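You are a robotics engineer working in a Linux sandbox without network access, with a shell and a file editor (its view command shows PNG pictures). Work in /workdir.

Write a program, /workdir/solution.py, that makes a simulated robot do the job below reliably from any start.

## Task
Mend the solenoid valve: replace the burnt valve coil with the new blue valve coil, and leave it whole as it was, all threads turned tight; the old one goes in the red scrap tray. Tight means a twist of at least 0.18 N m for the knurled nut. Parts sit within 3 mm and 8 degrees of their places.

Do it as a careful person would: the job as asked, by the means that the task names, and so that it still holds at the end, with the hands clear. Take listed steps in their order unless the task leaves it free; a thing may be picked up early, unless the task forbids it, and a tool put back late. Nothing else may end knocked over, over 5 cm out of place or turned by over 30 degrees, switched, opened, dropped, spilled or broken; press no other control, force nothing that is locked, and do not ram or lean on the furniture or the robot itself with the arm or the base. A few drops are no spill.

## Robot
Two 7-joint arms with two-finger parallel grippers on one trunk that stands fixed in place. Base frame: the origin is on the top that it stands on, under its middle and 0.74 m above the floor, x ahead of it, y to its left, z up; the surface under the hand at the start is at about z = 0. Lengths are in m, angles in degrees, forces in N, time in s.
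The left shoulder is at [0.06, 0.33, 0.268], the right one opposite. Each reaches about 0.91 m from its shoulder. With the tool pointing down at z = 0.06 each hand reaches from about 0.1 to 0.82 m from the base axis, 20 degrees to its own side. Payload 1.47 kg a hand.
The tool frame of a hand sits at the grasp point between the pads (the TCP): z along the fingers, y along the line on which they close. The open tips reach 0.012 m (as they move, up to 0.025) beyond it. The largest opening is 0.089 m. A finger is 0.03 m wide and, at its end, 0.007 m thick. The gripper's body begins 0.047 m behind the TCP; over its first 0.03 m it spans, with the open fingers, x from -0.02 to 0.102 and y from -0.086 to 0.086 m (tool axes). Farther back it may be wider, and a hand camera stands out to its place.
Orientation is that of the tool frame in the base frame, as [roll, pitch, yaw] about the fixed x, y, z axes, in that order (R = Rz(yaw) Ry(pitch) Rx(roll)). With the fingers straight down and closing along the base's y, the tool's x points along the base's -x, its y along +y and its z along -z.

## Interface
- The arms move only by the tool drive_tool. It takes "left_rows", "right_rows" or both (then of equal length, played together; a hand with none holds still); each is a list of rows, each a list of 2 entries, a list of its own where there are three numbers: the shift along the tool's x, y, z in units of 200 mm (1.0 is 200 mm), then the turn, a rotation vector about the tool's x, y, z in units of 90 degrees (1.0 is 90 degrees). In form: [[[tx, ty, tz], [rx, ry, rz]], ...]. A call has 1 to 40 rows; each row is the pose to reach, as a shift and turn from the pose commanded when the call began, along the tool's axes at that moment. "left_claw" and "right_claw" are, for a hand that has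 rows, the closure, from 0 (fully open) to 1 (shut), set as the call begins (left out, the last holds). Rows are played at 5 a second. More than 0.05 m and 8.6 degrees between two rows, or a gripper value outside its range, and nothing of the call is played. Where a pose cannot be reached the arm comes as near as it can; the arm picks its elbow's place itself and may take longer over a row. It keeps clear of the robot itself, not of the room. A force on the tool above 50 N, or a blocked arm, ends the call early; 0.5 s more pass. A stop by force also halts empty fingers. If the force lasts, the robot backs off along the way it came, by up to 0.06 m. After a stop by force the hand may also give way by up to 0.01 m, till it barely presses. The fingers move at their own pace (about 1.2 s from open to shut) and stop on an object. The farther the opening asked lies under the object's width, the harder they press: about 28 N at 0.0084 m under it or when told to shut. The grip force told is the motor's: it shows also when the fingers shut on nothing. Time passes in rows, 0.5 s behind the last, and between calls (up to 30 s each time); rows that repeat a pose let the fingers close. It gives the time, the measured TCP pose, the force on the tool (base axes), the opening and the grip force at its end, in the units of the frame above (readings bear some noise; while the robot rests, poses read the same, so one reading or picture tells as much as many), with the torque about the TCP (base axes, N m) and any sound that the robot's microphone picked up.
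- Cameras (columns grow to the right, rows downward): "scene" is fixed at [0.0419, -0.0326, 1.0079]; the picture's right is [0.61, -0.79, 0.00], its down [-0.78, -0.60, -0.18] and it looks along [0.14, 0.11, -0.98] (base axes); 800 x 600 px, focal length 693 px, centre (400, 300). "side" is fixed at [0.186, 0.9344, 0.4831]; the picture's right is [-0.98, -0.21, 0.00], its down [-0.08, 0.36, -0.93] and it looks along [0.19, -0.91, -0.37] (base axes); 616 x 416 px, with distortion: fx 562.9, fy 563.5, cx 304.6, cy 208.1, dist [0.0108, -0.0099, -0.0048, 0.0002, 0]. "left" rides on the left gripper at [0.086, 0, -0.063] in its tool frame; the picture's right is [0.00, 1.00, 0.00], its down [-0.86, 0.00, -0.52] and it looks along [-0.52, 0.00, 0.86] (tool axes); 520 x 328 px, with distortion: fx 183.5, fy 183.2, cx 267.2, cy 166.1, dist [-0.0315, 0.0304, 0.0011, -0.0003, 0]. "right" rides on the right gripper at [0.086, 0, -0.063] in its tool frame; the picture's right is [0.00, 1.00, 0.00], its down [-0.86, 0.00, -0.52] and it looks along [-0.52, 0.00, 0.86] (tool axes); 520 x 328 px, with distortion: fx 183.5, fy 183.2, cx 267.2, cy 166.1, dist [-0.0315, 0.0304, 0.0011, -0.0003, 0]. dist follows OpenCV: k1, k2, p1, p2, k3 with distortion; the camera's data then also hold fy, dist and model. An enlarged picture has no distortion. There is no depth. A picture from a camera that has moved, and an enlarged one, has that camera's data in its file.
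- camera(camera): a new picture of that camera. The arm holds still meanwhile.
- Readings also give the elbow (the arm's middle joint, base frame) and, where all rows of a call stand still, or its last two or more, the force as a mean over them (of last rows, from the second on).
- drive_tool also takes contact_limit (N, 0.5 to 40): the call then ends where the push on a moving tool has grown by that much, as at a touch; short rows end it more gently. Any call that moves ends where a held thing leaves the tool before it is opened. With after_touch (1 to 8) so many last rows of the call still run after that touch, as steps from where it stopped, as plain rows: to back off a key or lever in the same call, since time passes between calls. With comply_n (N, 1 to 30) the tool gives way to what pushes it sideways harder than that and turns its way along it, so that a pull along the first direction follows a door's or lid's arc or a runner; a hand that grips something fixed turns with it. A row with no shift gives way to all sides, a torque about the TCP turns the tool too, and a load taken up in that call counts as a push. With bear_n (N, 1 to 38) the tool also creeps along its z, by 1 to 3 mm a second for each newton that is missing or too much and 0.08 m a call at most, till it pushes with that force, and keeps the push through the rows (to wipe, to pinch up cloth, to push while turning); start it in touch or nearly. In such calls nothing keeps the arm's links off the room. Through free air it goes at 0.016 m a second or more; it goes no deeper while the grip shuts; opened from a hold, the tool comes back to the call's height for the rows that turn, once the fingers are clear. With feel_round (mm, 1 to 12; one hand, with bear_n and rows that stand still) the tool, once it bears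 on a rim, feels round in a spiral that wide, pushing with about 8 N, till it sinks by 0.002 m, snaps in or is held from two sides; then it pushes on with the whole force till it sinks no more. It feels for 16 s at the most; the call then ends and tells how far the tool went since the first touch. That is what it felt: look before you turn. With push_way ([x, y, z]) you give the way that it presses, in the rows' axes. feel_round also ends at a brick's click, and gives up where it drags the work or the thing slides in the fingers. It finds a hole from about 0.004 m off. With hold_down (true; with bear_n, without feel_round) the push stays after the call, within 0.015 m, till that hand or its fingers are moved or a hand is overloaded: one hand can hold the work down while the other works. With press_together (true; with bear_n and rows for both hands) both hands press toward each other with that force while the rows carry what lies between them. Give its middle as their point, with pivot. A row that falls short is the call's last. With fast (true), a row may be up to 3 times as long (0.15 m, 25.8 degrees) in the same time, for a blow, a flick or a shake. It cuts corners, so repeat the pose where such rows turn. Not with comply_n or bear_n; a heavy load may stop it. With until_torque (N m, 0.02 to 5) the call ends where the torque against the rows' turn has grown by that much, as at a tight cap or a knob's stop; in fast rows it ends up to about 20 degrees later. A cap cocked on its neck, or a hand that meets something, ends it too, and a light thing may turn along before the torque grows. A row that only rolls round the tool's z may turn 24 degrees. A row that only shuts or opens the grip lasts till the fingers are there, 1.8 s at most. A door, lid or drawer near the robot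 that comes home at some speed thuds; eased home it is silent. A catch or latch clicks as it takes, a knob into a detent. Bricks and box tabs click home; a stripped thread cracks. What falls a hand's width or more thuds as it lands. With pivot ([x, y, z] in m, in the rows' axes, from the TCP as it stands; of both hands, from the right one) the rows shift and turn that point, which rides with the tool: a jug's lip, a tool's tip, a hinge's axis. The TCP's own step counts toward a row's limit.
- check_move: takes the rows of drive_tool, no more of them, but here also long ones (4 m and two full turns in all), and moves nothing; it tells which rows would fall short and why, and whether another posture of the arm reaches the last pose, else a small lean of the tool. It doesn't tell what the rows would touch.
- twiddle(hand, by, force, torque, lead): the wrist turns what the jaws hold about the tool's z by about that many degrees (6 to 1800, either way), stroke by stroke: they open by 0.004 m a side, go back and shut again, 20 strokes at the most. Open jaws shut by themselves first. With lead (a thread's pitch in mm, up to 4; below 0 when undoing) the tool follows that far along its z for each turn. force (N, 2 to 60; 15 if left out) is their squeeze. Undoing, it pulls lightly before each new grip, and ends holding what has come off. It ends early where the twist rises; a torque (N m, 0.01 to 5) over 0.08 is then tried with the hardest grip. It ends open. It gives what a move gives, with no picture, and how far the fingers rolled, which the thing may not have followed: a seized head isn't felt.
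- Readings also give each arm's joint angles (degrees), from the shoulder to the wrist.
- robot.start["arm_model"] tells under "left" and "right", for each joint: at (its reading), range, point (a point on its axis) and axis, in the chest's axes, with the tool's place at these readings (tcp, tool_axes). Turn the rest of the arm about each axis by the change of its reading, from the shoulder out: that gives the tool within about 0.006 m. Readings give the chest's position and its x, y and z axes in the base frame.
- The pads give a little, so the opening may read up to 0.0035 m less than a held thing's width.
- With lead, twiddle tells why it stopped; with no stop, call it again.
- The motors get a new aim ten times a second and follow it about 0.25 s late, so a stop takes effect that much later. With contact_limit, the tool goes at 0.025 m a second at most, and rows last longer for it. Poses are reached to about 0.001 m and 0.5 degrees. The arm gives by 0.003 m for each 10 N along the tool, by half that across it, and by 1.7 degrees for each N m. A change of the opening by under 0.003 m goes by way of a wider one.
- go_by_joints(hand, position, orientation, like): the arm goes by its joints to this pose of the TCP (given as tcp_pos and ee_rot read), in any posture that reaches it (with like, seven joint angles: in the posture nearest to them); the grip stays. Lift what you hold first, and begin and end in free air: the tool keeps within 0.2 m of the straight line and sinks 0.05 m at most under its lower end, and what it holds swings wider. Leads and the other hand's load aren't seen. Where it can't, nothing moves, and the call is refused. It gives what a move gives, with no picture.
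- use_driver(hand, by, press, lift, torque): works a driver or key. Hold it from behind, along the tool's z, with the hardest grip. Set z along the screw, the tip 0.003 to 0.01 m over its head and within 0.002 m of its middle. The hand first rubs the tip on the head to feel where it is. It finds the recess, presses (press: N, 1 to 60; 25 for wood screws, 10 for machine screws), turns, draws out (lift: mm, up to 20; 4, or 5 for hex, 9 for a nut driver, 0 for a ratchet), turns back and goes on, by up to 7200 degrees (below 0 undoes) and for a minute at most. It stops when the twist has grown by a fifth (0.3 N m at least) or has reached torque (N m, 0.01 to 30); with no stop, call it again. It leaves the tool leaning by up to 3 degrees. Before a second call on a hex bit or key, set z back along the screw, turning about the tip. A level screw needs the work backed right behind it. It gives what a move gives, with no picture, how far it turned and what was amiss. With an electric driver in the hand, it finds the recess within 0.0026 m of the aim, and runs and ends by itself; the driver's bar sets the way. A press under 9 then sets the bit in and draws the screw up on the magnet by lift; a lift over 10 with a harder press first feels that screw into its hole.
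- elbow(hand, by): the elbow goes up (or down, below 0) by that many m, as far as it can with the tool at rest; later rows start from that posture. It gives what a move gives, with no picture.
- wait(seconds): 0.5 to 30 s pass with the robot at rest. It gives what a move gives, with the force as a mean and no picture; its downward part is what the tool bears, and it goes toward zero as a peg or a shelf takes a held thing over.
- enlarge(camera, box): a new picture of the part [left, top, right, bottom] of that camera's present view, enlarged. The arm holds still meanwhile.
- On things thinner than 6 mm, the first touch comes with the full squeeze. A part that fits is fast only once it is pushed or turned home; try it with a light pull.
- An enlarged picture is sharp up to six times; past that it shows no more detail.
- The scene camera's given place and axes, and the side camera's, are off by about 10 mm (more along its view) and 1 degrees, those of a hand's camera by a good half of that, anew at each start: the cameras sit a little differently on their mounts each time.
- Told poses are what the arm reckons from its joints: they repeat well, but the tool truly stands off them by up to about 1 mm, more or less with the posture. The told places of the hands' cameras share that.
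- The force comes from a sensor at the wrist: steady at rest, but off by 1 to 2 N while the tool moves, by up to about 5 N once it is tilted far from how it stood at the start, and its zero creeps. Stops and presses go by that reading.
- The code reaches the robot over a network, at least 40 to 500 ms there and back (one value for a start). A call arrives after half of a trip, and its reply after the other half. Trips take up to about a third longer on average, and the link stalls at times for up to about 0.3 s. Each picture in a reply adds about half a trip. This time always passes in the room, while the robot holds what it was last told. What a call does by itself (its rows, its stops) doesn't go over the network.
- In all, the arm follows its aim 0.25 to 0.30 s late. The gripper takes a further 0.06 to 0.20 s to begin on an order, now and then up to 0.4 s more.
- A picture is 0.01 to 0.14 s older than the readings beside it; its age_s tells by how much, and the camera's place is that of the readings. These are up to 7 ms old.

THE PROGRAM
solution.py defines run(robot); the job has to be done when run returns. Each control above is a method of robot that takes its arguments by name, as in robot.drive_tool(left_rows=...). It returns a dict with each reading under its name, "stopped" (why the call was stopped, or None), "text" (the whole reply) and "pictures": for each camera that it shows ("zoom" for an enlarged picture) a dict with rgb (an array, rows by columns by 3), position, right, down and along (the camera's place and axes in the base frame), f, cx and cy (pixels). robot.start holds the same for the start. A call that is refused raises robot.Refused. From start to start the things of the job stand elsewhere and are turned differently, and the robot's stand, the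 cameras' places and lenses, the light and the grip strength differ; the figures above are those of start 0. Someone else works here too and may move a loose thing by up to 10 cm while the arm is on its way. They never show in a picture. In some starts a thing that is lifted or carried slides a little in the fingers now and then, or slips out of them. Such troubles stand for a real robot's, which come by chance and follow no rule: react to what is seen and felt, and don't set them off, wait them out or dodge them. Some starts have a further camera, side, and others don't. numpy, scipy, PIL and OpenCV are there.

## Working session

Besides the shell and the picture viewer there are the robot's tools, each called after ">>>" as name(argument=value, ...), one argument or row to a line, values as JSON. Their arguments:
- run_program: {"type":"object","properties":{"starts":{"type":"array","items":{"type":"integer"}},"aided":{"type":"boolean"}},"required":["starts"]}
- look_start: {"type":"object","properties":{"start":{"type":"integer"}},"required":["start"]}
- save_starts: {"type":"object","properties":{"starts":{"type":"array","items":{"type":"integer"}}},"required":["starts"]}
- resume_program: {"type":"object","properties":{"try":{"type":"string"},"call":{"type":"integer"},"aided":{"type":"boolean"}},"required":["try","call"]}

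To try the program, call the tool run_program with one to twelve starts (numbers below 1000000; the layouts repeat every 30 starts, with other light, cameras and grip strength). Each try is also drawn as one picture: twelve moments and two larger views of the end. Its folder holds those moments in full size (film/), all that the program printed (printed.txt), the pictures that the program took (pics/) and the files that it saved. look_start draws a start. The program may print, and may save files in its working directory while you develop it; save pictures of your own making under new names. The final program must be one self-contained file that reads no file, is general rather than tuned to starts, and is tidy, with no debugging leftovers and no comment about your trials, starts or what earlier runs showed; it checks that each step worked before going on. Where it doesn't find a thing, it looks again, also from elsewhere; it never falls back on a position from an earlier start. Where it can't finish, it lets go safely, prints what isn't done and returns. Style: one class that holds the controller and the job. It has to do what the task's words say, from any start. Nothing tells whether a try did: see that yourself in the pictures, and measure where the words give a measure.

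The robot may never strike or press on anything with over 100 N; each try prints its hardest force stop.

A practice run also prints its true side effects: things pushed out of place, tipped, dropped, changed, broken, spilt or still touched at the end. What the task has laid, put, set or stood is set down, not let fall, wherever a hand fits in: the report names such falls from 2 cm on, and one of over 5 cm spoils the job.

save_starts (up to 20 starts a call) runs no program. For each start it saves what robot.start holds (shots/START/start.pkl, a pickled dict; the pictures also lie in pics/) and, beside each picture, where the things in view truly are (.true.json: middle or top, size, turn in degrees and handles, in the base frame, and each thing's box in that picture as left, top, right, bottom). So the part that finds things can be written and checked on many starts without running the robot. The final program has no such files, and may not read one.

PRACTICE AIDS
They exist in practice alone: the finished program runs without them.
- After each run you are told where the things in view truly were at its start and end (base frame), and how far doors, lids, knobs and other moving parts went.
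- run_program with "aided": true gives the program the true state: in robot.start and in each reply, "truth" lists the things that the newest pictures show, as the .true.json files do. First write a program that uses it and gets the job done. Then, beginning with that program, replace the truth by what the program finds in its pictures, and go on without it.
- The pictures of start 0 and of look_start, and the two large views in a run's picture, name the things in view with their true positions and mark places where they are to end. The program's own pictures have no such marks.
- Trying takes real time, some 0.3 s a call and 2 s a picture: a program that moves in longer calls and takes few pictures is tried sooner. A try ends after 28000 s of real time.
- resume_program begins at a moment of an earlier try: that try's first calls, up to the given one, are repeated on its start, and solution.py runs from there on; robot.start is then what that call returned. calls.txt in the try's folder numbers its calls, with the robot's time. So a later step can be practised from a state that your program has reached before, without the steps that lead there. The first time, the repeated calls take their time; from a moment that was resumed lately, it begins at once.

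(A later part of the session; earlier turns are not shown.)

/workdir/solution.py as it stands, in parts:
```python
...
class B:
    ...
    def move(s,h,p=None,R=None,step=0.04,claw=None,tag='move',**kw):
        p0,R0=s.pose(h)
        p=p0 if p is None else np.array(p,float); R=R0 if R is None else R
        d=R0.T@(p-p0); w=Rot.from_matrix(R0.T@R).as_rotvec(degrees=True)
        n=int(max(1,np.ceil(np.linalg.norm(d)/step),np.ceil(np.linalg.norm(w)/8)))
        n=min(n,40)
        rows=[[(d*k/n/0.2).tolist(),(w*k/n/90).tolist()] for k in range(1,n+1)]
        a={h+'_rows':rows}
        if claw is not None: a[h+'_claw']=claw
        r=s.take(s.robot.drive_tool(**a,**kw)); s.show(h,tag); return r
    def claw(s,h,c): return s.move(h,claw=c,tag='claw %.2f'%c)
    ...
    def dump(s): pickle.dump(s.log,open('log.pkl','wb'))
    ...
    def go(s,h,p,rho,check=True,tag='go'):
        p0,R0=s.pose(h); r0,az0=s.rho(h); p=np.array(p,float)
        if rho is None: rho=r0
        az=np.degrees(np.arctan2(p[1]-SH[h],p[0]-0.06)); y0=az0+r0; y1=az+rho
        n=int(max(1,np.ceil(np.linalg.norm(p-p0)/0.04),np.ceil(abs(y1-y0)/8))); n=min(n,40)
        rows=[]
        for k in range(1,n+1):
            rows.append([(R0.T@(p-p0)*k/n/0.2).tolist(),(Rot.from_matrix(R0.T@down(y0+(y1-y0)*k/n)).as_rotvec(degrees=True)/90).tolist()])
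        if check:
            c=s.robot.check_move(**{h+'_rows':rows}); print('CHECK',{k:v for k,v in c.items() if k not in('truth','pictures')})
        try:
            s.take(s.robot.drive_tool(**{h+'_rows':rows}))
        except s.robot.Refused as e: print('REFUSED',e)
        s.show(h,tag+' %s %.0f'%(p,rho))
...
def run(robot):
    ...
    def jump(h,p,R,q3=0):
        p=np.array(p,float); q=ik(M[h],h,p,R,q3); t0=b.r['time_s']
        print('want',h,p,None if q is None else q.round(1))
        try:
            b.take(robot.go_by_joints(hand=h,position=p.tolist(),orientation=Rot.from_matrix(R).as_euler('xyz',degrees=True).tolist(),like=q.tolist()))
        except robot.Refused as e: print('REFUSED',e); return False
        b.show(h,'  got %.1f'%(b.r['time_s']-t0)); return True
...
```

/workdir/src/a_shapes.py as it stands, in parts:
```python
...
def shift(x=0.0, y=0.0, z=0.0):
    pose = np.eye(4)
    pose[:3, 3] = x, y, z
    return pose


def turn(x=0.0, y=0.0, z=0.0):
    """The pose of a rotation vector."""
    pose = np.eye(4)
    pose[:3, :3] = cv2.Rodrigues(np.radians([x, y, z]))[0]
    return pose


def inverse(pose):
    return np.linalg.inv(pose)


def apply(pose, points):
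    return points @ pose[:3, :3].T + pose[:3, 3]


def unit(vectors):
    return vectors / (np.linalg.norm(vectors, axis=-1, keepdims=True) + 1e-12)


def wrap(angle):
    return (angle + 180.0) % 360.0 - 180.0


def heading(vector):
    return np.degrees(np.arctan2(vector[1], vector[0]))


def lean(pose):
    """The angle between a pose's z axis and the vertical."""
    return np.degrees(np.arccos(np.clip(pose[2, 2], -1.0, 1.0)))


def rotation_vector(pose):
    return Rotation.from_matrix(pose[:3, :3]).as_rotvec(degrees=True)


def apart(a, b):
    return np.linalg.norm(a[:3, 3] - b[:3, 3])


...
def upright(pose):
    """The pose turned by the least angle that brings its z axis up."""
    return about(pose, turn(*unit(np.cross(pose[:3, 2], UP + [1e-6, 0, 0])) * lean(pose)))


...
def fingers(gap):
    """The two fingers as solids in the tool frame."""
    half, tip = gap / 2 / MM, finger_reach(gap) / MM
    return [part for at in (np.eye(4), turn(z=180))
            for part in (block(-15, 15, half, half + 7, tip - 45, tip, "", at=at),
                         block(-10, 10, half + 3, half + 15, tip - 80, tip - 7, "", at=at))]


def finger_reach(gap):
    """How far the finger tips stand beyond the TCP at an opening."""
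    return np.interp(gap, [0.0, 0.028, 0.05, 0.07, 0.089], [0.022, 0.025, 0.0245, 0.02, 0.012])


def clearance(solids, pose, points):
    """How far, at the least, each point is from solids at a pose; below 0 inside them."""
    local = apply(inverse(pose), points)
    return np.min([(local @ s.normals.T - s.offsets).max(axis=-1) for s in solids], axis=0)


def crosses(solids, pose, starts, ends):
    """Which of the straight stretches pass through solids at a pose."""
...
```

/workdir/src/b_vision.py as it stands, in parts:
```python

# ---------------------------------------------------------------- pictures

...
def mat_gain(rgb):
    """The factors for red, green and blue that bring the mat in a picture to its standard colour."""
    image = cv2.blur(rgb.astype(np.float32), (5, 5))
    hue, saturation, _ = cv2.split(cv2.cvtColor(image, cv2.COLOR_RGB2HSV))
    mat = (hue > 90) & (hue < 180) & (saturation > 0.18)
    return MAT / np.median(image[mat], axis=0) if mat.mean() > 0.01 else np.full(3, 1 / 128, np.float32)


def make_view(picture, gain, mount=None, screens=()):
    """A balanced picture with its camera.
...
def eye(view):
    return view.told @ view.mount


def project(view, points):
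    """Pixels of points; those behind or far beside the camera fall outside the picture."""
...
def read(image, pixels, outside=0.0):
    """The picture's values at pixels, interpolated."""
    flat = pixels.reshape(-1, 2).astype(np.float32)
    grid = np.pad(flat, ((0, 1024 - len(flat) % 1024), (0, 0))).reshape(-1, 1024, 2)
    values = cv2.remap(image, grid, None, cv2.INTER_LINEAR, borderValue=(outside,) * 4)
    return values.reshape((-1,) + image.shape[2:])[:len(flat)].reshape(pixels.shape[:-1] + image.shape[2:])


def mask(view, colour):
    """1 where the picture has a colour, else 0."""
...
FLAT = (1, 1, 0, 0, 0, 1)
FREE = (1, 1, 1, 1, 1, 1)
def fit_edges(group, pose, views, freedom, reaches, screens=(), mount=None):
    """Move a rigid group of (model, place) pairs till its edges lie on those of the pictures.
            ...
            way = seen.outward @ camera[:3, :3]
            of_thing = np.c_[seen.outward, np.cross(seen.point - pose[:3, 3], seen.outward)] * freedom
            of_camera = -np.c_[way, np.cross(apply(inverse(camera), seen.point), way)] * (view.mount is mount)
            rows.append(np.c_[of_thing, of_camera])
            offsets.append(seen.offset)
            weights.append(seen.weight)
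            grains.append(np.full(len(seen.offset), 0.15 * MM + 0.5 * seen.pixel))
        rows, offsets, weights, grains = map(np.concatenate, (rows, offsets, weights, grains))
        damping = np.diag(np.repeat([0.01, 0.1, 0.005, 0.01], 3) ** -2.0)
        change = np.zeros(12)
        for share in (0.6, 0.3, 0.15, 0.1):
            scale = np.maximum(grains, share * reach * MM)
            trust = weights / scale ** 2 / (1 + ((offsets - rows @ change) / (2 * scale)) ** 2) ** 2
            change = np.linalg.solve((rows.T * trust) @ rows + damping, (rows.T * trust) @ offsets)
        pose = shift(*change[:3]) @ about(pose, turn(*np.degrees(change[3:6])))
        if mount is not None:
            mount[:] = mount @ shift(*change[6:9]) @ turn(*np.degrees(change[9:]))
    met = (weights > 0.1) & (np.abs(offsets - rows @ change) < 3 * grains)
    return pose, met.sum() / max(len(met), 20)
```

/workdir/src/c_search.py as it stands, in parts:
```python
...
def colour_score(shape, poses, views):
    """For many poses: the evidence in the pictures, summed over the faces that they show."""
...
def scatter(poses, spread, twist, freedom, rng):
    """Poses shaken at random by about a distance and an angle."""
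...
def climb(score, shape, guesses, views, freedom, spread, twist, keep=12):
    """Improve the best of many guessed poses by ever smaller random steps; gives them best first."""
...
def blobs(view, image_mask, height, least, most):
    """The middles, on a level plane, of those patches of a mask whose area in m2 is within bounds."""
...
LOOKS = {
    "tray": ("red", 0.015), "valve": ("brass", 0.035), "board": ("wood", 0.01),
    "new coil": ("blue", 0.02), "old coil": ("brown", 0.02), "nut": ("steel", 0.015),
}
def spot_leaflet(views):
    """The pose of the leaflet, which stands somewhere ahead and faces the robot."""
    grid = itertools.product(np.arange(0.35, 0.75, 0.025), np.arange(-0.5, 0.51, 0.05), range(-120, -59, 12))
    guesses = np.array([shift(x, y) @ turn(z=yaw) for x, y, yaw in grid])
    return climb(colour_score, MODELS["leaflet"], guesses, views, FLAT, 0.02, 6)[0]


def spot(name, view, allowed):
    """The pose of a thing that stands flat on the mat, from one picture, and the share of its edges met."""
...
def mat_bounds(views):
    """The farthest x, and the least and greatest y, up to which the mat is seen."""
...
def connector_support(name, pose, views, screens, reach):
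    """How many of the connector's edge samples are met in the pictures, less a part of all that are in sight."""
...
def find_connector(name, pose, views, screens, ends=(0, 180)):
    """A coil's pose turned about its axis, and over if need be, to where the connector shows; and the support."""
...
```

View /workdir/pics/m.png

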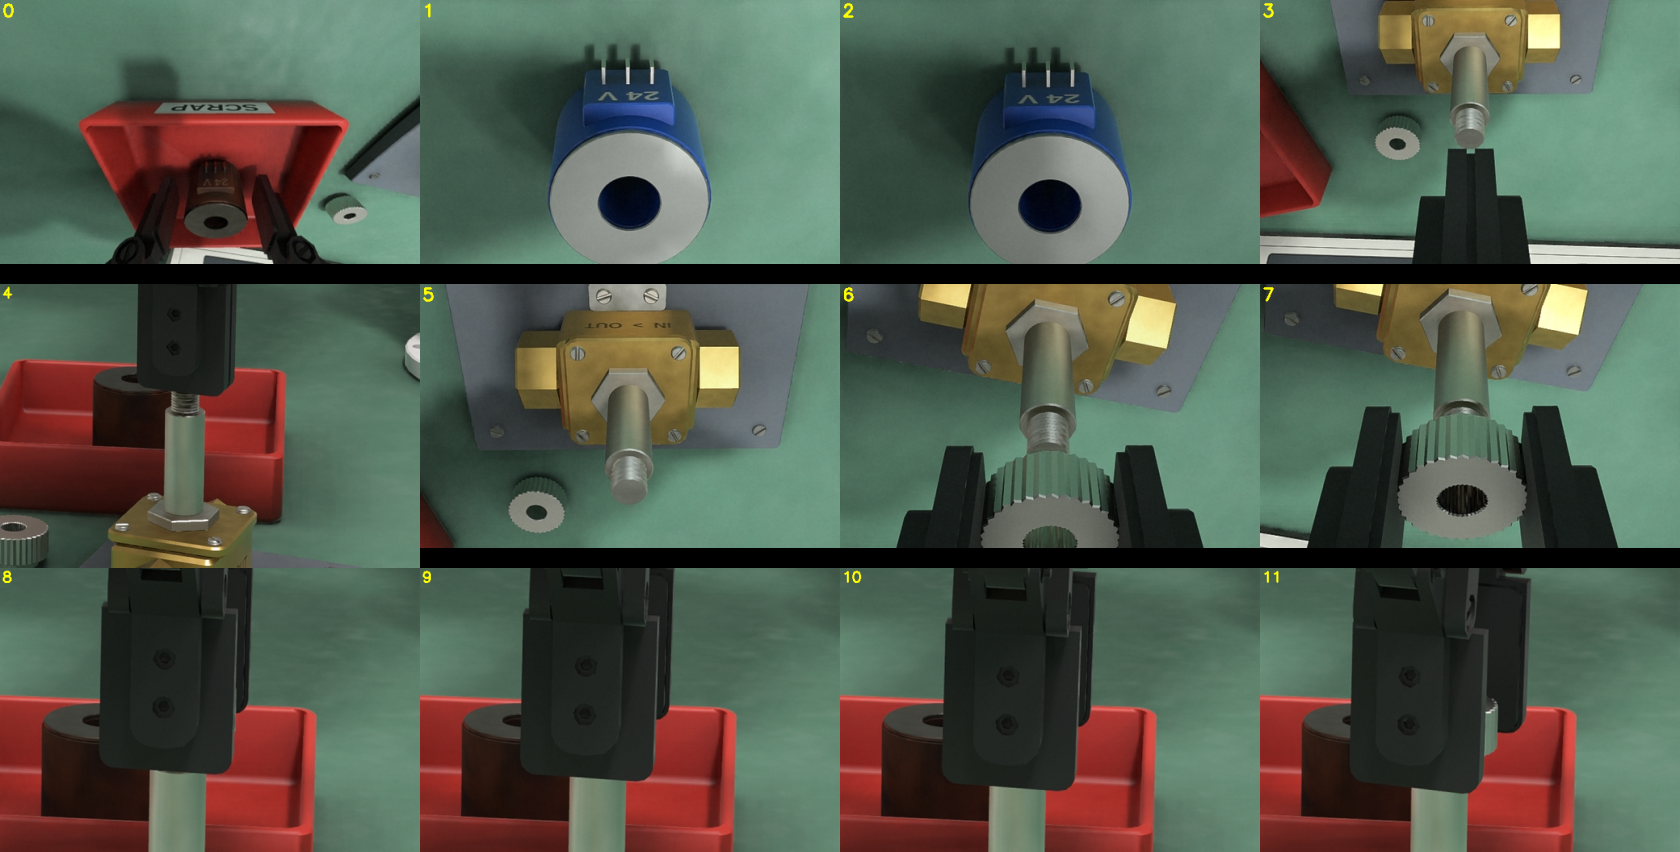

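```bash
cd /workdir && cat > src/d_arms.py <<'E'


# ---------------------------------------------------------------- the arms

SIDES = {"left": 1, "right": -1}
MAST = np.array([(0.05, 0, 0.08, 0.045), (0, 0, 0.04, 0.06), *((0, 0, z, 0.03) for z in np.arange(0.12, 0.7, 0.05))])


def hanging(point, yaw, pitch=0.0):
    """A tool pose that points down, with the hand's camera toward yaw and raised by pitch."""
    return shift(*point) @ turn(z=yaw) @ turn(x=180) @ turn(y=pitch)


def make_arm(start, hand):
    told, chest = start["arm_model"][hand], np.array(start["chest position"])
    tool = shift(*chest + told["tcp"])
    tool[:3, :3] = Rotation.from_matrix(np.transpose(told["tool_axes"])).as_matrix()
    return SimpleNamespace(side=SIDES[hand], rest=np.array(told["at"]), limits=np.transpose(told["range"]),
                           points=chest + told["point"], axes=unit(np.array(told["axis"])), tool=tool)


def forward(arm, angles):
    """The tool's pose and each joint's point and axis, for seven joint angles."""
    pose, points, axes = np.eye(4), [], []
    for point, axis, angle in zip(arm.points, arm.axes, angles - arm.rest):
        points.append(apply(pose, point))
        axes.append(pose[:3, :3] @ axis)
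        step = turn(*axis * angle)
        step[:3, 3] = point - step[:3, :3] @ point
        pose = pose @ step
    return pose @ arm.tool, np.array(points), np.array(axes)


def slack(arm, angles):
    """How far each joint is from the nearer end of its range."""
    return np.minimum(angles - arm.limits[0], arm.limits[1] - angles)


def posture(arm, tool):
    """The joint angles that reach a pose with the elbow up, or None."""
    bearing = heading(apply(tool, np.array([0, 0, -0.247])) - arm.points[0])
    yaw = heading(upright(tool @ turn(x=180))[:3, 0])
    angles = np.array([-arm.side * bearing, -10, 0, 135, 0, 55, arm.side * wrap(yaw - bearing)])
    for _ in range(20):
        pose, points, axes = forward(arm, angles)
        error = np.r_[tool[:3, 3] - pose[:3, 3], 0.3 * np.radians(rotation_vector(tool @ inverse(pose)))]
        if np.linalg.norm(error) < 0.5 * MM:
            angles[6] = wrap(angles[6])
            return angles if slack(arm, angles).min() > 1 else None
        rates = np.c_[np.cross(axes, pose[:3, 3] - points), 0.3 * axes].T * [1, 1, 0, 1, 1, 1, 1]
        change = rates.T @ np.linalg.solve(rates @ rates.T + 1e-4 * np.eye(6), error)
        angles = angles + np.degrees(change * min(1.0, 0.5 / np.abs(change).max()))
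    return None


def finger_balls(gap):
    """Balls round the fingers and their links, as rows of x, y, z and radius in the tool frame."""
    half, tip = gap / 2 / MM, finger_reach(gap) / MM
    one = [(x, half + 3.5, tip - back, 4.5) for x in (-11, -4, 4, 11) for back in (3.5, 13)]
    one += [(0, half + 7, tip - 24, 12), (0, half + 10, tip - 45, 16)]
    return np.vstack([one, np.multiply(one, [1, -1, 1, 1])]) * MM


def hand_balls(gap):
    """Balls round the gripper's body, its camera and the wrist."""
    one = [(0, gap / 4 / MM + 48, -55, 20), (0, 25, -80, 34), (0, 15, -115, 50)]
    middle = [(86, 0, -66, 26), (55, 0, -90, 22), (0, 0, -165, 55), (0, 0, -210, 58), (0, 0, -250, 62)]
    return np.vstack([one, np.multiply(one, [1, -1, 1, 1]), middle]) * MM


def placed(pose, balls):
    return np.c_[apply(pose, balls[:, :3]), balls[:, 3]]


def arm_balls(arm, angles, gap):
    """An arm's tool pose, and balls round its column and upper arm, its forearm, its hand and its fingers."""
    tool, points, _ = forward(arm, angles)
    column = np.linspace([*points[0, :2], 0.03, 0.06], [*points[0], 0.075], 5)
    upper = np.linspace([*points[0], 0.085], [*points[2], 0.075], 6)
    return SimpleNamespace(tool=tool, upper=np.vstack([column, upper]),
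                           fore=np.linspace([*points[3], 0.095], [*points[4], 0.065], 6),
                           hand=placed(tool, hand_balls(gap)), fingers=placed(tool, finger_balls(gap)))


def between(some, others):
    """The least distance between two sets of balls."""
    return (np.linalg.norm(some[:, None, :3] - others[:, :3], axis=2) - some[:, 3:] - others[:, 3]).min()
E
cat > src/e_job.py <<'E'


# ---------------------------------------------------------------- the job

STEM_TOP = 0.097
TIGHT = 0.25
PITCHES = (-28, 55)
FIRM = (1, 1, 0, 1, 1, 1)

# Each part's width and half height, how far beyond the TCP its middle is held, and its height when seated.
PARTS = {
    "nut": SimpleNamespace(width=0.028, half=0.0075, depth=0.0205, seat=0.0955),
    "old coil": SimpleNamespace(width=0.04, half=0.019, depth=0.013, seat=0.069),
    "new coil": SimpleNamespace(width=0.04, half=0.019, depth=0.013, seat=0.069),
}


def cheapest(options):
    """The things of (cost, thing) pairs, cheapest first and without those that can't be had."""
    return [thing for cost, thing in sorted(options, key=lambda option: option[0]) if np.isfinite(cost)]


def span(name, in_hand):
    """The opening that just clears a part, with its connector, at a pose in the tool frame."""
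    corners = np.vstack([solid.foot for solid in MODELS[name].solids])
    return 2 * np.abs(corners @ in_hand[1, :3]).max()


def pitch_of(in_hand):
    """How far the tool is pitched when the part that it holds stands upright."""
    return np.degrees(np.arctan2(in_hand[0, 2], -in_hand[2, 2]))


def held_square(name, in_hand):
    """Whether a part lies in the fingers well enough to go on the stem."""
    return abs(pitch_of(in_hand)) < 12 and span(name, in_hand) < PARTS[name].width + MM


class ValveMender:
    """The controller of both arms, and the job. A step that goes wrong raises RuntimeError."""

    def __init__(self, robot):
        self.robot = robot
        self.readings = dict(robot.start)
        self.arms = {hand: make_arm(robot.start, hand) for hand in SIDES}
        self.hand = "left"
        self.gains = {}
        self.lenses = {}
        self.mounts = {hand: np.eye(4) for hand in SIDES}
        self.calibrated = set()
        self.bounds = None
        self.things = {}
        self.fitted = {name: shift(z=PARTS[name].seat) for name in ("old coil", "nut")}
        self.held = None
        self.in_hand = None

    # ------------------------------------------------------------ readings

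    def call(self, control, **arguments):
        try:
            reply = getattr(self.robot, control)(**arguments)
        except self.robot.Refused as refusal:
            raise RuntimeError(f"{control} was refused: {refusal}") from None
        self.readings.update(reply)
        return reply

    def tool(self, hand=None):
        hand = hand or self.hand
        pose = shift(*self.readings[f"{hand}_tcp_pos"])
        pose[:3, :3] = Rotation.from_euler("xyz", self.readings[f"{hand}_ee_rot"], degrees=True).as_matrix()
        return pose

    def gap(self, hand=None):
        return self.readings[f"{hand or self.hand}_finger_gap"]

    def angles(self, hand=None):
        return np.array(self.readings[f"{hand or self.hand}_joint angles"])

    def check_grip(self):
        """Notice a held part's loss, and remember where it happened."""
        if self.held and self.gap() < PARTS[self.held].width - 0.004:
            name, self.held = self.held, None
            self.things[name] = shift(*self.tool()[:2, 3], PARTS[name].half)
            raise RuntimeError(f"the {name} isn't in the fingers")

    # ------------------------------------------------------------ room to move

    def solids(self, *left_out):
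        """The known things, as (solids, pose) pairs."""
        poses = {**self.things, **{name: self.things["valve"] @ place for name, place in self.fitted.items()
                                   if "valve" in self.things}}
        return [(MODELS[name].solids, pose) for name, pose in poses.items() if name not in left_out]

    def room(self, balls, *left_out):
        """How far each ball is from the bench, from the known things and from walls at the mat's edges."""
        x, y, z = balls[:, :3].T
        back, right, left = self.bounds
        distances = [clearance(solids, pose, balls[:, :3]) for solids, pose in self.solids(*left_out)]
        return np.min([z, back - x, y - right, left - y, *distances], axis=0) - balls[:, 3]

    def strain(self, tool, gap=None, touching=None, hand=None):
        """How awkward a tool pose is: about 0 when easy, infinite when out of reach or in something."""
        hand = hand or self.hand
        arm, other = self.arms[hand], next(name for name in SIDES if name != hand)
        angles = posture(arm, tool)
        if angles is None:
            return np.inf
        own = arm_balls(arm, angles, self.gap(hand) if gap is None else gap)
        room = self.room(np.vstack([own.hand, own.fore, own.fingers]), touching)
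        if room.min() < 0:
            return np.inf
        beside = arm_balls(self.arms[other], posture(self.arms[other], self.parking(other)), 0.0)
        itself = min(between(own.hand, own.upper) + 0.02,
                     between(np.vstack([own.hand, own.fore]), np.vstack([MAST, beside.upper, beside.fore, beside.hand])))
        tight = [room[:-len(own.fingers)].min() / 0.03, itself / 0.04, slack(arm, angles).min() / 15]
        return (np.maximum(1 - np.array(tight), 0) ** 2).sum() + 0.2 * (angles[6] / 180) ** 2

    def parking(self, hand):
        _, right, left = self.bounds
        return hanging((0.28, np.clip(0.42 * SIDES[hand], right + 0.17, left - 0.17), 0.36), 0)

    def free_places(self):
        """Places on the bare mat, near the valve but well clear of everything."""
        valve = self.things["valve"][:3, 3]
        grid = np.array([(x, valve[1] + y, 0.0) for x in np.arange(0.12, 0.5, 0.02) for y in np.arange(-0.3, 0.31, 0.02)])
        fixed = [MAST[0, :2], *(arm.points[0, :2] for arm in self.arms.values())]
        room = np.min([*(np.linalg.norm(grid[:, :2] - point, axis=1) - 0.1 for point in fixed),
                       *(clearance(solids, pose, grid) for solids, pose in self.solids())], axis=0)
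        reach = np.linalg.norm(grid[:, :2] - self.arms[self.hand].points[0, :2], axis=1)
        cost = np.linalg.norm(grid - valve, axis=1) + 8 * np.maximum(0.075 - room, 0) + 8 * np.maximum(0.26 - reach, 0)
        return cheapest(zip(np.where(room > 0.035, cost, np.inf), grid))[:6]

    # ------------------------------------------------------------ moving

    def rows(self, goal, step):
        """Rows of at most step that lead straight to a pose."""
        change = inverse(self.tool()) @ goal
        way, twist = change[:3, 3], rotation_vector(change)
        count = int(np.clip(np.ceil(max(np.linalg.norm(way) / step, np.linalg.norm(twist) / 6)), 1, 40))
        return {f"{self.hand}_rows": [[(way * share / 0.2).tolist(), (twist * share / 90).tolist()]
                                      for share in np.arange(1, count + 1) / count]}

    def drive(self, goal, step, **options):
        """Go straight toward a pose; tells why the move was stopped, if it was."""
        stopped = self.call("drive_tool", **self.rows(goal, step), **options)["stopped"]
        self.check_grip()
        return stopped

    def move(self, goal, step=0.015):
        stopped = self.drive(goal, step)
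        if stopped or apart(self.tool(), goal) > 0.004:
            raise RuntimeError(f"a move fell short: {stopped or 'out of reach'}")

    def rise(self, height, step=0.015):
        self.move(shift(z=height) @ self.tool(), step)

    def feel(self, goal, step=0.002, force=3.0):
        """Go toward a pose till something is touched; tells how much of the way is left."""
        for _ in range(3):
            before = self.tool()
            if not self.drive(goal, step, contact_limit=force) or apart(before, self.tool()) < MM:
                break
        return apart(self.tool(), goal)

    def set_gap(self, gap):
        claw = float(np.clip(1 - gap / 0.089, 0, 1))
        self.call("drive_tool", **self.rows(self.tool(), 1.0), **{f"{self.hand}_claw": claw})

    def passable(self, postures):
        """Whether the arm, and what it holds, stays clear of things on its way through postures."""
        rooms = []
        for start, end in zip([self.angles(), *postures], postures):
            for angles in np.linspace(start, end, 16):
                own = arm_balls(self.arms[self.hand], angles, self.gap())
                load = [[*(own.tool @ self.in_hand)[:3, 3], 1.3 * PARTS[self.held].half]] if self.held else []
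                rooms.append(self.room(np.vstack([own.hand, own.fore, own.fingers, *load])))
        return (np.min(rooms, axis=0) > np.minimum(0.015, np.minimum(rooms[0], rooms[-1]) - 0.003)).all()

    def travel(self, goal):
        """Go by the joints to a pose, on the lowest clear way; tells whether there was one."""
        for height in (0.0, 0.1, 0.17, 0.25, 0.36):
            stops = [shift(z=height - end[2, 3]) @ end for end in (self.tool(), goal) if end[2, 3] < height - 0.01]
            postures = [posture(self.arms[self.hand], stop) for stop in (*stops, goal)]
            if all(angles is not None for angles in postures) and self.passable(postures):
                if all(self.swing(stop, angles) for stop, angles in zip((*stops, goal), postures)):
                    return True
        return False

    def swing(self, goal, angles):
        """One move by the joints; tells whether the robot found a way."""
        orientation = Rotation.from_matrix(goal[:3, :3]).as_euler("xyz", degrees=True)
        try:
            stopped = self.call("go_by_joints", hand=self.hand, position=goal[:3, 3].tolist(),
                                orientation=orientation.tolist(), like=angles.tolist())["stopped"]
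        except RuntimeError:
            return False
        self.check_grip()
        if stopped:
            raise RuntimeError(f"a move was stopped: {stopped}")
        return True

    def travel_to_any(self, goals):
        for goal in goals[:12]:
            if self.travel(goal):
                return goal
        raise RuntimeError("there is no way to where the hand is needed")

    def in_reach(self, goal):
        return "short" not in self.call("check_move", **self.rows(goal, 0.01))["text"]

    def choose_hand(self, *points):
        """Work with the hand that gets best at these points, and put the other out of its way."""
        def cost(hand):
            ways = list(itertools.product(range(0, 360, 45), (0, 30)))
            return 0.3 * (hand != self.hand) + sum(
                min(5.0, *(self.strain(hanging(point, yaw, pitch), 0.04, hand=hand) + pitch / 30 for yaw, pitch in ways))
                for point in points)

        best = min(SIDES, key=cost)
        self.hand = next(hand for hand in SIDES if hand != best)
        self.park()
        self.hand = best
        if best not in self.calibrated:
            self.calibrate()

    def park(self):
        if apart(self.tool(), self.parking(self.hand)) > 0.02:
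            self.travel_to_any([self.parking(self.hand)])

    # ------------------------------------------------------------ looking

    def view_of(self, camera, picture):
        screens = [(fingers(self.gap(camera)), self.tool(camera))] if camera in SIDES else []
        return make_view(picture, self.gains[camera], self.mounts.get(camera), screens)

    def glance(self, camera):
        picture = self.call("camera", camera=camera)["pictures"][camera]
        self.gains.setdefault(camera, mat_gain(picture["rgb"]))
        view = self.view_of(camera, picture)
        if camera in SIDES:
            self.lenses[camera] = view, self.tool(camera)
        return view

    def zoom(self, point, size):
        """An enlarged picture from the working hand, about size high at a point."""
        wide, tool = self.lenses[self.hand]
        point = apply(tool @ inverse(self.tool()), point)
        frame = np.array(wide.image.shape[1::-1])
        half = frame / 2 * min(size * wide.focus[1] / apply(inverse(eye(wide)), point)[2] / frame[1], 0.98)
        middle = np.clip(project(wide, point), half, frame - half)
        box = [*(middle - half).tolist(), *(middle + half).tolist()]
        return self.view_of(self.hand, self.call("enlarge", camera=self.hand, box=box)["pictures"]["zoom"])

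    def on_mat(self, view, points):
        """Which points are within the mat's bounds and not behind the leaflet, with its drawings."""
        back, right, left = self.bounds
        hidden = crosses(MODELS["leaflet"].solids, self.things["leaflet"], points, eye(view)[:3, 3])
        return (points[:, 0] > -0.05) & (points[:, 0] < back) & (points[:, 1] > right) & (points[:, 1] < left) & ~hidden

    def overlook(self, x, y):
        """Take the hand up to where its camera looks straight down on a place, and look."""
        self.travel_to_any(cheapest((self.strain(pose), pose) for pose in
                                    (hanging((x, y, 0.3), yaw, pitch) for yaw in range(0, 360, 30) for pitch in (0, 20))))
        return self.glance(self.hand)

    def look_about(self, near):
        """Pictures in which to seek a thing: from where the cameras are, then from elsewhere."""
        yield [self.glance(self.hand)]
        for x, y in (near[:2], (0.3, near[1] - 0.15), (0.3, near[1] + 0.15), (0.3, 0.0)):
            try:
                view = self.overlook(np.clip(x, 0.26, 0.36), y)
            except RuntimeError:
                continue
            yield [view, *(self.glance(camera) for camera in self.gains if camera != self.hand)]

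    def recognise(self, name, views):
        """Note the pose of a thing that stands on the mat; tells whether the pictures show it."""
        found = [spot(name, view, self.on_mat) for view in views]
        poses = np.array([pose for pose, share in found if share > 0.25]).reshape(-1, 4, 4)
        if not len(poses):
            return False
        scores = colour_score(MODELS[name], poses, views)
        if scores.max() > 0:
            self.things[name] = poses[scores.argmax()]
        return scores.max() > 0

    def seek(self, name):
        near = self.things.get(name, self.tool())[:3, 3]
        if not any(self.recognise(name, views) for views in self.look_about(near)):
            raise RuntimeError(f"the {name} isn't to be seen")

    def circle(self, point, height, offsets):
        """Take the hand to one side of a point after another, with the TCP so far off it; yields at each."""
        used = []
        for offset in offsets:
            options = []
            for yaw, back, up in itertools.product(range(0, 360, 20), (0.0, 0.05), (0.0, 0.05)):
                pose = hanging((*point[:2], height + up + back), yaw) @ shift(offset[0] + back, offset[1])
                crowding = sum(3 * np.exp(-(wrap(yaw - other) / 70) ** 2) for other in used)
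                options.append((self.strain(pose) + crowding + 8 * (back + up), pose))
            used.append(heading(self.travel_to_any(cheapest(options))[:3, 0]))
            yield

    def valve_group(self):
        return [(MODELS["valve"], np.eye(4)), *((MODELS[name], place) for name, place in self.fitted.items())]

    def valve_views(self):
        return [self.zoom(apply(self.things["valve"], height * UP), size) for height, size in ((0.04, 0.17), (0.085, 0.06))]

    def seek_valve(self):
        """Find the valve anew; of the two ways round that look alike, it is taken to stand as before."""
        before = self.things["valve"]
        self.seek("valve")
        if self.things["valve"][:3, 0] @ before[:3, 0] < 0:
            self.things["valve"] = self.things["valve"] @ turn(z=180)

    def calibrate(self):
        """Learn how the hand's camera sits, and just where the valve is, by looking at it from four sides."""
        self.set_gap(0.089)
        self.overlook(*self.things["valve"][:2, 3])
        self.seek_valve()
        valve, mount, views = self.things["valve"], self.mounts[self.hand], []
        mount[:] = np.eye(4)
        for _ in self.circle(valve[:3, 3], 0.15, [(0.05, 0.0), (0.0, 0.03), (0.0, -0.03), (0.0, 0.0)]):
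            views += self.valve_views()
        valve, _ = fit_edges(self.valve_group(), valve, views[::2], FLAT, [20, 14, 10, 6, 3], mount=mount)
        if "old coil" in self.fitted:
            valve = max((valve, valve @ turn(z=180)), key=lambda pose: connector_support(
                "old coil", pose @ self.fitted["old coil"], views[1::2], [], 2.5 * MM))
        valve, share = fit_edges(self.valve_group(), valve, views, FIRM, [3, 2, 1.5, 1, 1], mount=mount)
        if share < 0.6:
            mount[:] = np.eye(4)
            raise RuntimeError("the pictures of the valve don't agree")
        self.things["valve"] = valve
        self.calibrated.add(self.hand)

    def load(self):
        """What the hand holds, as (solids, pose) pairs."""
        return [(MODELS[self.held].solids, self.tool() @ self.in_hand)] if self.held else []

    def track_valve(self):
        """Measure the valve from where the hand is; gives the close view of its top."""
        views = self.valve_views()
        screens = self.load() + [(MODELS[name].solids, self.things["valve"] @ place) for name, place in self.fitted.items()]
        group = self.valve_group()[:1]
        valve, _ = fit_edges(group, self.things["valve"], views[:1], FLAT, [8, 5, 3], screens)
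        valve, share = fit_edges(group, valve, views, FREE, [2, 1.5, 1, 1], screens)
        if share < 0.5:
            self.retreat()
            self.seek_valve()
            raise RuntimeError("the valve has been moved")
        self.things["valve"] = valve
        return views[1]

    def on_stem(self, height, yaw=0.0):
        """The pose of a part on the stem."""
        return upright(self.things["valve"] @ shift(z=STEM_TOP)) @ shift(z=height - STEM_TOP) @ turn(z=yaw)

    def track_held(self):
        """Measure how the part lies in the fingers."""
        guess = self.tool() @ self.in_hand
        view = self.zoom(guess[:3, 3], 0.075)
        pose, share = refine_part(self.held, guess, [view], [])
        if share < 0.5:
            raise RuntimeError(f"the {self.held} has shifted far in the fingers")
        self.in_hand = inverse(self.tool()) @ pose

    def inspect(self, name, point):
        """Look at a place from three sides; gives the pose of the part if it is there."""
        views, screens = [], self.solids(name)
        for _ in self.circle(point, point[2] + 0.09, [(0.04, 0.0)] * 3):
            views.append(self.zoom(point, 0.11))
        pose, share = fit_part(name, point, views, screens)
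        return pose if share > 0.5 else None

    def find(self, name):
        """Find a loose part and measure its pose."""
        near = self.things.get(name, self.things["valve"])[:3, 3]
        self.set_gap(0.089)
        places = itertools.chain([near] * (name in self.things),
                                 (place for views in self.look_about(near)
                                  for place in part_places(name, views, self.on_mat)[:2]))
        for place in places:
            self.things[name] = shift(*place)
            pose = self.inspect(name, place)
            if pose is not None:
                self.things[name] = pose
                return
        raise RuntimeError(f"the {name} isn't to be seen")

    # ------------------------------------------------------------ handling parts

    def grasps(self, name, pose, liking):
        """Tool poses from which a part can be gripped, best first; liking prices its pose in the hand."""
        part, options = PARTS[name], []
        for yaw in range(0, 360, 15):
            along = pose @ hanging((0, 0, 0), yaw)
            plumb = np.degrees(np.arctan2(-along[2, 0], -along[2, 2]))
            if abs(along[2, 1]) > 0.5:
                continue
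            for pitch in (-plumb, PITCHES[0], 0, 20, 40, PITCHES[1]):
                if not PITCHES[0] <= pitch <= PITCHES[1]:
                    continue
                tool = along @ turn(y=plumb + pitch) @ shift(z=-part.depth)
                gap = span(name, inverse(tool) @ pose) + 0.014
                balls = placed(tool, np.vstack([finger_balls(gap), finger_balls(part.width)]))
                lifts = np.arange(14) * MM
                clear = self.room(np.vstack([placed(shift(z=lift), balls) for lift in lifts]), name) > 0
                tool = shift(z=lifts[clear.reshape(len(lifts), -1).all(axis=1).argmax()]) @ tool
                in_hand = inverse(tool) @ pose
                if abs(in_hand[0, 3]) < 0.012 and in_hand[2, 3] < finger_reach(part.width) - MM:
                    options.append((self.strain(tool, gap, name) + liking(in_hand) + abs(along[2, 1]), tool))
        return cheapest(options)

    def grip(self, name, pose, liking):
        """Close the fingers on a part, after a last look at it from close by."""
        for grasp in self.grasps(name, pose, liking)[:8]:
            if self.travel(grasp @ shift(z=-0.05)) and self.in_reach(grasp):
                break
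        else:
            raise RuntimeError(f"the {name} can't be reached")
        in_hand = inverse(grasp) @ pose
        self.set_gap(span(name, in_hand) + 0.014)
        seen, share = fit_edges([(MODELS[name], np.eye(4))], pose, [self.zoom(pose[:3, 3], 0.08)],
                                (1, 1, 0, 0, 0, 0), [3, 2, 1], self.solids(name))
        if share < 0.45:
            raise RuntimeError(f"the {name} has been moved")
        if self.feel(seen @ inverse(in_hand), 0.005, 6.0) > 0.002:
            raise RuntimeError(f"the fingers met something on the way to the {name}")
        self.in_hand = inverse(self.tool()) @ seen
        self.set_gap(0.0)
        self.take(name)

    def take(self, name):
        self.held = name
        self.things.pop(name, None)
        self.fitted.pop(name, None)
        self.check_grip()

    def lift(self):
        """Lift the held part straight up, off the stem if it is on it."""
        pose = self.tool() @ self.in_hand
        if np.linalg.norm(pose[:2, 3] - self.things["valve"][:2, 3]) < 0.01:
            self.rise(max(STEM_TOP + PARTS[self.held].half + 0.015 - pose[2, 3], MM), 0.004)
        else:
            self.rise(0.03, 0.006)

    def release(self):
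        """Let go of the held part where it is, and draw the fingers off it."""
        name, self.held = self.held, None
        self.things[name] = self.tool() @ self.in_hand
        self.set_gap(self.gap() + 0.016)
        self.move(self.tool() @ shift(z=-0.05), 0.01)

    def set_down(self, places, pitch):
        """Set the held part down, gently, on the first of some places that can be reached."""
        corners = np.vstack([end for solid in MODELS[self.held].solids for end in (solid.foot, solid.top)])
        lowest = np.vstack([apply(self.in_hand, corners), finger_balls(self.gap())[:, :3] + [0, 0, 0.004]])
        options = []
        for (rank, place), yaw in itertools.product(enumerate(places), range(0, 360, 30)):
            tool = hanging(place, yaw, pitch) @ shift(*-self.in_hand[:3, 3])
            tool = shift(z=place[2] - apply(tool, lowest)[:, 2].min()) @ tool
            detour = abs(wrap(yaw - heading(self.tool()[:3, 0]))) / 900
            options.append((self.strain(shift(z=0.006) @ tool, self.gap() + 0.016) + 0.05 * rank + detour,
                            shift(z=0.04) @ tool))
        return shift(z=-0.04) @ self.travel_to_any(cheapest(options))

    def lower(self, rest):
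        if self.feel(shift(z=0.006) @ rest, 0.005) > 0.012 or not 0.002 < self.feel(shift(z=-0.012) @ rest) < 0.025:
            raise RuntimeError(f"the {self.held} didn't come to rest where it should")
        self.release()

    def put_aside(self):
        """Stand the held part on the bare mat, as upright as the grip allows."""
        self.lower(self.set_down(self.free_places(), np.clip(pitch_of(self.in_hand), *PITCHES)))

    def fetch(self, name):
        """Get a part squarely into the fingers, standing it up first if it lies or can't be gripped so."""
        def liking(in_hand):
            pitch = pitch_of(in_hand)
            if not held_square(name, in_hand):
                return 2.5 + abs(pitch - np.clip(pitch, *PITCHES)) / 12 + 60 * (span(name, in_hand) - PARTS[name].width)
            if name == "nut":
                return abs(pitch) / 10
            fitting = self.strain(self.on_stem(STEM_TOP) @ inverse(in_hand), PARTS[name].width, name)
            return abs(pitch) / 10 + min(fitting, 0.8) + 0.1 * in_hand[0, 1] + 0.5 * abs(in_hand[1, 1])

        for _ in range(5):
            if self.held == name and held_square(name, self.in_hand):
                return
            if self.held:
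                self.put_aside()
            self.choose_hand(*((*self.things[thing][:2, 3], z) for thing, z in ((name, 0.08), ("valve", 0.14))
                               if thing in self.things))
            self.find(name)
            self.grip(name, self.things[name], liking)
            self.lift()
        raise RuntimeError(f"the {name} can't be gripped squarely")

    def hold_over_stem(self):
        """Bring the held part into line with the stem, just over its tip; gives its turn on the valve."""
        part = PARTS[self.held]
        options = []
        for yaw in range(-180, 180, 15):
            tool = self.on_stem(STEM_TOP + part.half + 0.02, yaw) @ inverse(self.in_hand)
            if self.held == "nut":
                options.append((self.stroke_strain(tool, 1), tool))
            else:
                options.append((self.strain(shift(z=-0.06) @ tool) + 0.5 * (yaw != 0) + abs(yaw) / 200, tool))
        self.travel_to_any(cheapest(options))
        for _ in range(4):
            self.track_held()
            self.track_valve()
            if not held_square(self.held, self.in_hand):
                raise RuntimeError(f"the {self.held} has turned in the fingers")
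            yaw = heading((inverse(self.things["valve"]) @ self.tool() @ self.in_hand)[:3, 0])
            yaw *= self.held == "nut" or abs(yaw) > 10
            goal = self.on_stem(STEM_TOP + part.half + 0.004, yaw) @ inverse(self.in_hand)
            if apart(goal, self.tool()) < MM:
                break
            self.move(goal, 0.005)
        return yaw

    def slide_on(self, height, grain):
        """Lower the held part over the stem to a height; where it catches, try so much to each side."""
        yaw = self.hold_over_stem()
        rings = [(radius * grain, angle) for radius in (1, 2, 3) for angle in range(0, 360, 60 // radius)]
        for radius, angle in [(0.0, 0), *rings]:
            aside = shift(*turn(z=angle)[:3, 0] * radius)
            goal = aside @ self.on_stem(height - 0.004, yaw) @ inverse(self.in_hand)
            self.move(shift(z=self.tool()[2, 3] - goal[2, 3]) @ goal)
            left = self.feel(goal, 0.0015)
            if 0.0022 < left < 0.0058:
                return yaw
            self.rise(0.002)
            self.track_held()
        raise RuntimeError(f"the {self.held} doesn't go down the stem")

    # ------------------------------------------------------------ the nut

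    def stroke_strain(self, tool, way):
        """The worst strain in the strokes that turn the nut one way and end at a tool pose."""
        poses = [tool @ turn(z=way * angle) for angle in (-150, -100, -50, 0, 45)]
        postures = [posture(self.arms[self.hand], pose) for pose in poses]
        if any(angles is None for angles in postures) or np.abs(np.diff(postures, axis=0)).max() > 90:
            return np.inf
        return max(self.strain(pose, 0.04, "nut") for pose in poses)

    def track_nut(self):
        """Measure the valve and how high the nut sits on its stem."""
        view = self.track_valve()
        found = [fit_edges([(MODELS["nut"], np.eye(4))], self.on_stem(height), [view], (0, 0, 1, 0, 0, 0), [2, 1],
                           self.solids("nut")) for height in PARTS["nut"].seat + np.arange(0, 0.01, 0.003)]
        pose, share = max(found, key=lambda fit: fit[1])
        if share < 0.4:
            self.things["nut"] = self.things["valve"] @ self.fitted.pop("nut")
            raise RuntimeError("the nut isn't on the stem")
        self.fitted["nut"] = shift(z=(inverse(self.things["valve"]) @ pose)[2, 3])
        return self.fitted["nut"][2, 3]

    def reach_for_nut(self, way):
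        tools = [self.on_stem(0.15) @ hanging((0, 0, 0), yaw) for yaw in range(0, 360, 15)]
        self.travel_to_any(cheapest((self.stroke_strain(tool, way), tool) for tool in tools))
        self.set_gap(PARTS["nut"].width + 0.014)

    def turn_nut(self, by, **options):
        """Centre the open fingers on the nut and turn it; tells why the turning stopped, if it did."""
        for _ in range(3):
            middle = self.on_stem(self.track_nut() + PARTS["nut"].depth)[:3, 3]
            goal = hanging(middle, heading(self.tool()[:3, 0]))
            far = apart(goal, self.tool()) > 0.003
            if self.feel(goal, 0.005, 6.0) > 0.002:
                raise RuntimeError("the fingers met something on the way to the nut")
            if not far:
                break
        return self.call("twiddle", hand=self.hand, by=by, lead=float(np.sign(by)), **options)["stopped"]

    # ------------------------------------------------------------ the steps

    def survey(self):
        for self.hand in ("right", "left"):
            self.move(hanging((0.3, self.tool()[1, 3], 0.33), 180, 25), 0.03)
        views = [self.glance(camera) for camera in self.robot.start["pictures"]]
        back, right, left = mat_bounds(views)
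        self.bounds = back, min(right, -0.44), max(left, 0.44)
        self.things["leaflet"] = spot_leaflet(views)
        self.recognise("board", views)
        for place in part_places("new coil", views, self.on_mat)[:1]:
            self.things["new coil"] = shift(*place)
        for name in ("valve", "tray"):
            if not self.recognise(name, views):
                self.seek(name)

    def take_nut_off(self):
        if "nut" in self.fitted:
            self.choose_hand((*self.things["valve"][:2, 3], 0.14))
            self.reach_for_nut(-1)
            if not any(self.turn_nut(-720) and self.gap() < PARTS["nut"].width + 0.002 for _ in range(7)):
                raise RuntimeError("the nut doesn't come off")
            self.in_hand = shift(z=PARTS["nut"].depth) @ turn(x=180)
            self.take("nut")
            self.lift()
        if self.held:
            self.put_aside()

    def scrap_old_coil(self):
        name = "old coil"
        if self.held != name:
            start = self.things.get(name, self.things["valve"])
            self.choose_hand((*start[:2, 3], 0.14), (*self.things["tray"][:2, 3], 0.07))
            if name in self.fitted:
                self.set_gap(0.089)
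                next(self.circle(start[:3, 3], 0.14, [(0.0, 0.0)]))
                self.track_valve()
                pose = self.on_stem(PARTS[name].seat)
            else:
                self.find(name)
                pose = self.things[name]
            self.grip(name, pose, lambda in_hand: abs(pitch_of(in_hand)) / 100 + 200 * span(name, in_hand)
                      + 0.5 * abs(in_hand[1, 1]))
            self.lift()
        for _ in range(4):
            tray = self.things["tray"]
            rest = self.set_down([apply(tray, 0.004 * UP)], np.clip(pitch_of(self.in_hand), -10, 30))
            self.things["tray"], share = fit_edges([(MODELS["tray"], np.eye(4))], tray, [self.glance(self.hand)], FLAT,
                                                   [20, 14, 8, 4, 3], self.load())
            if share < 0.4:
                self.things["tray"] = tray
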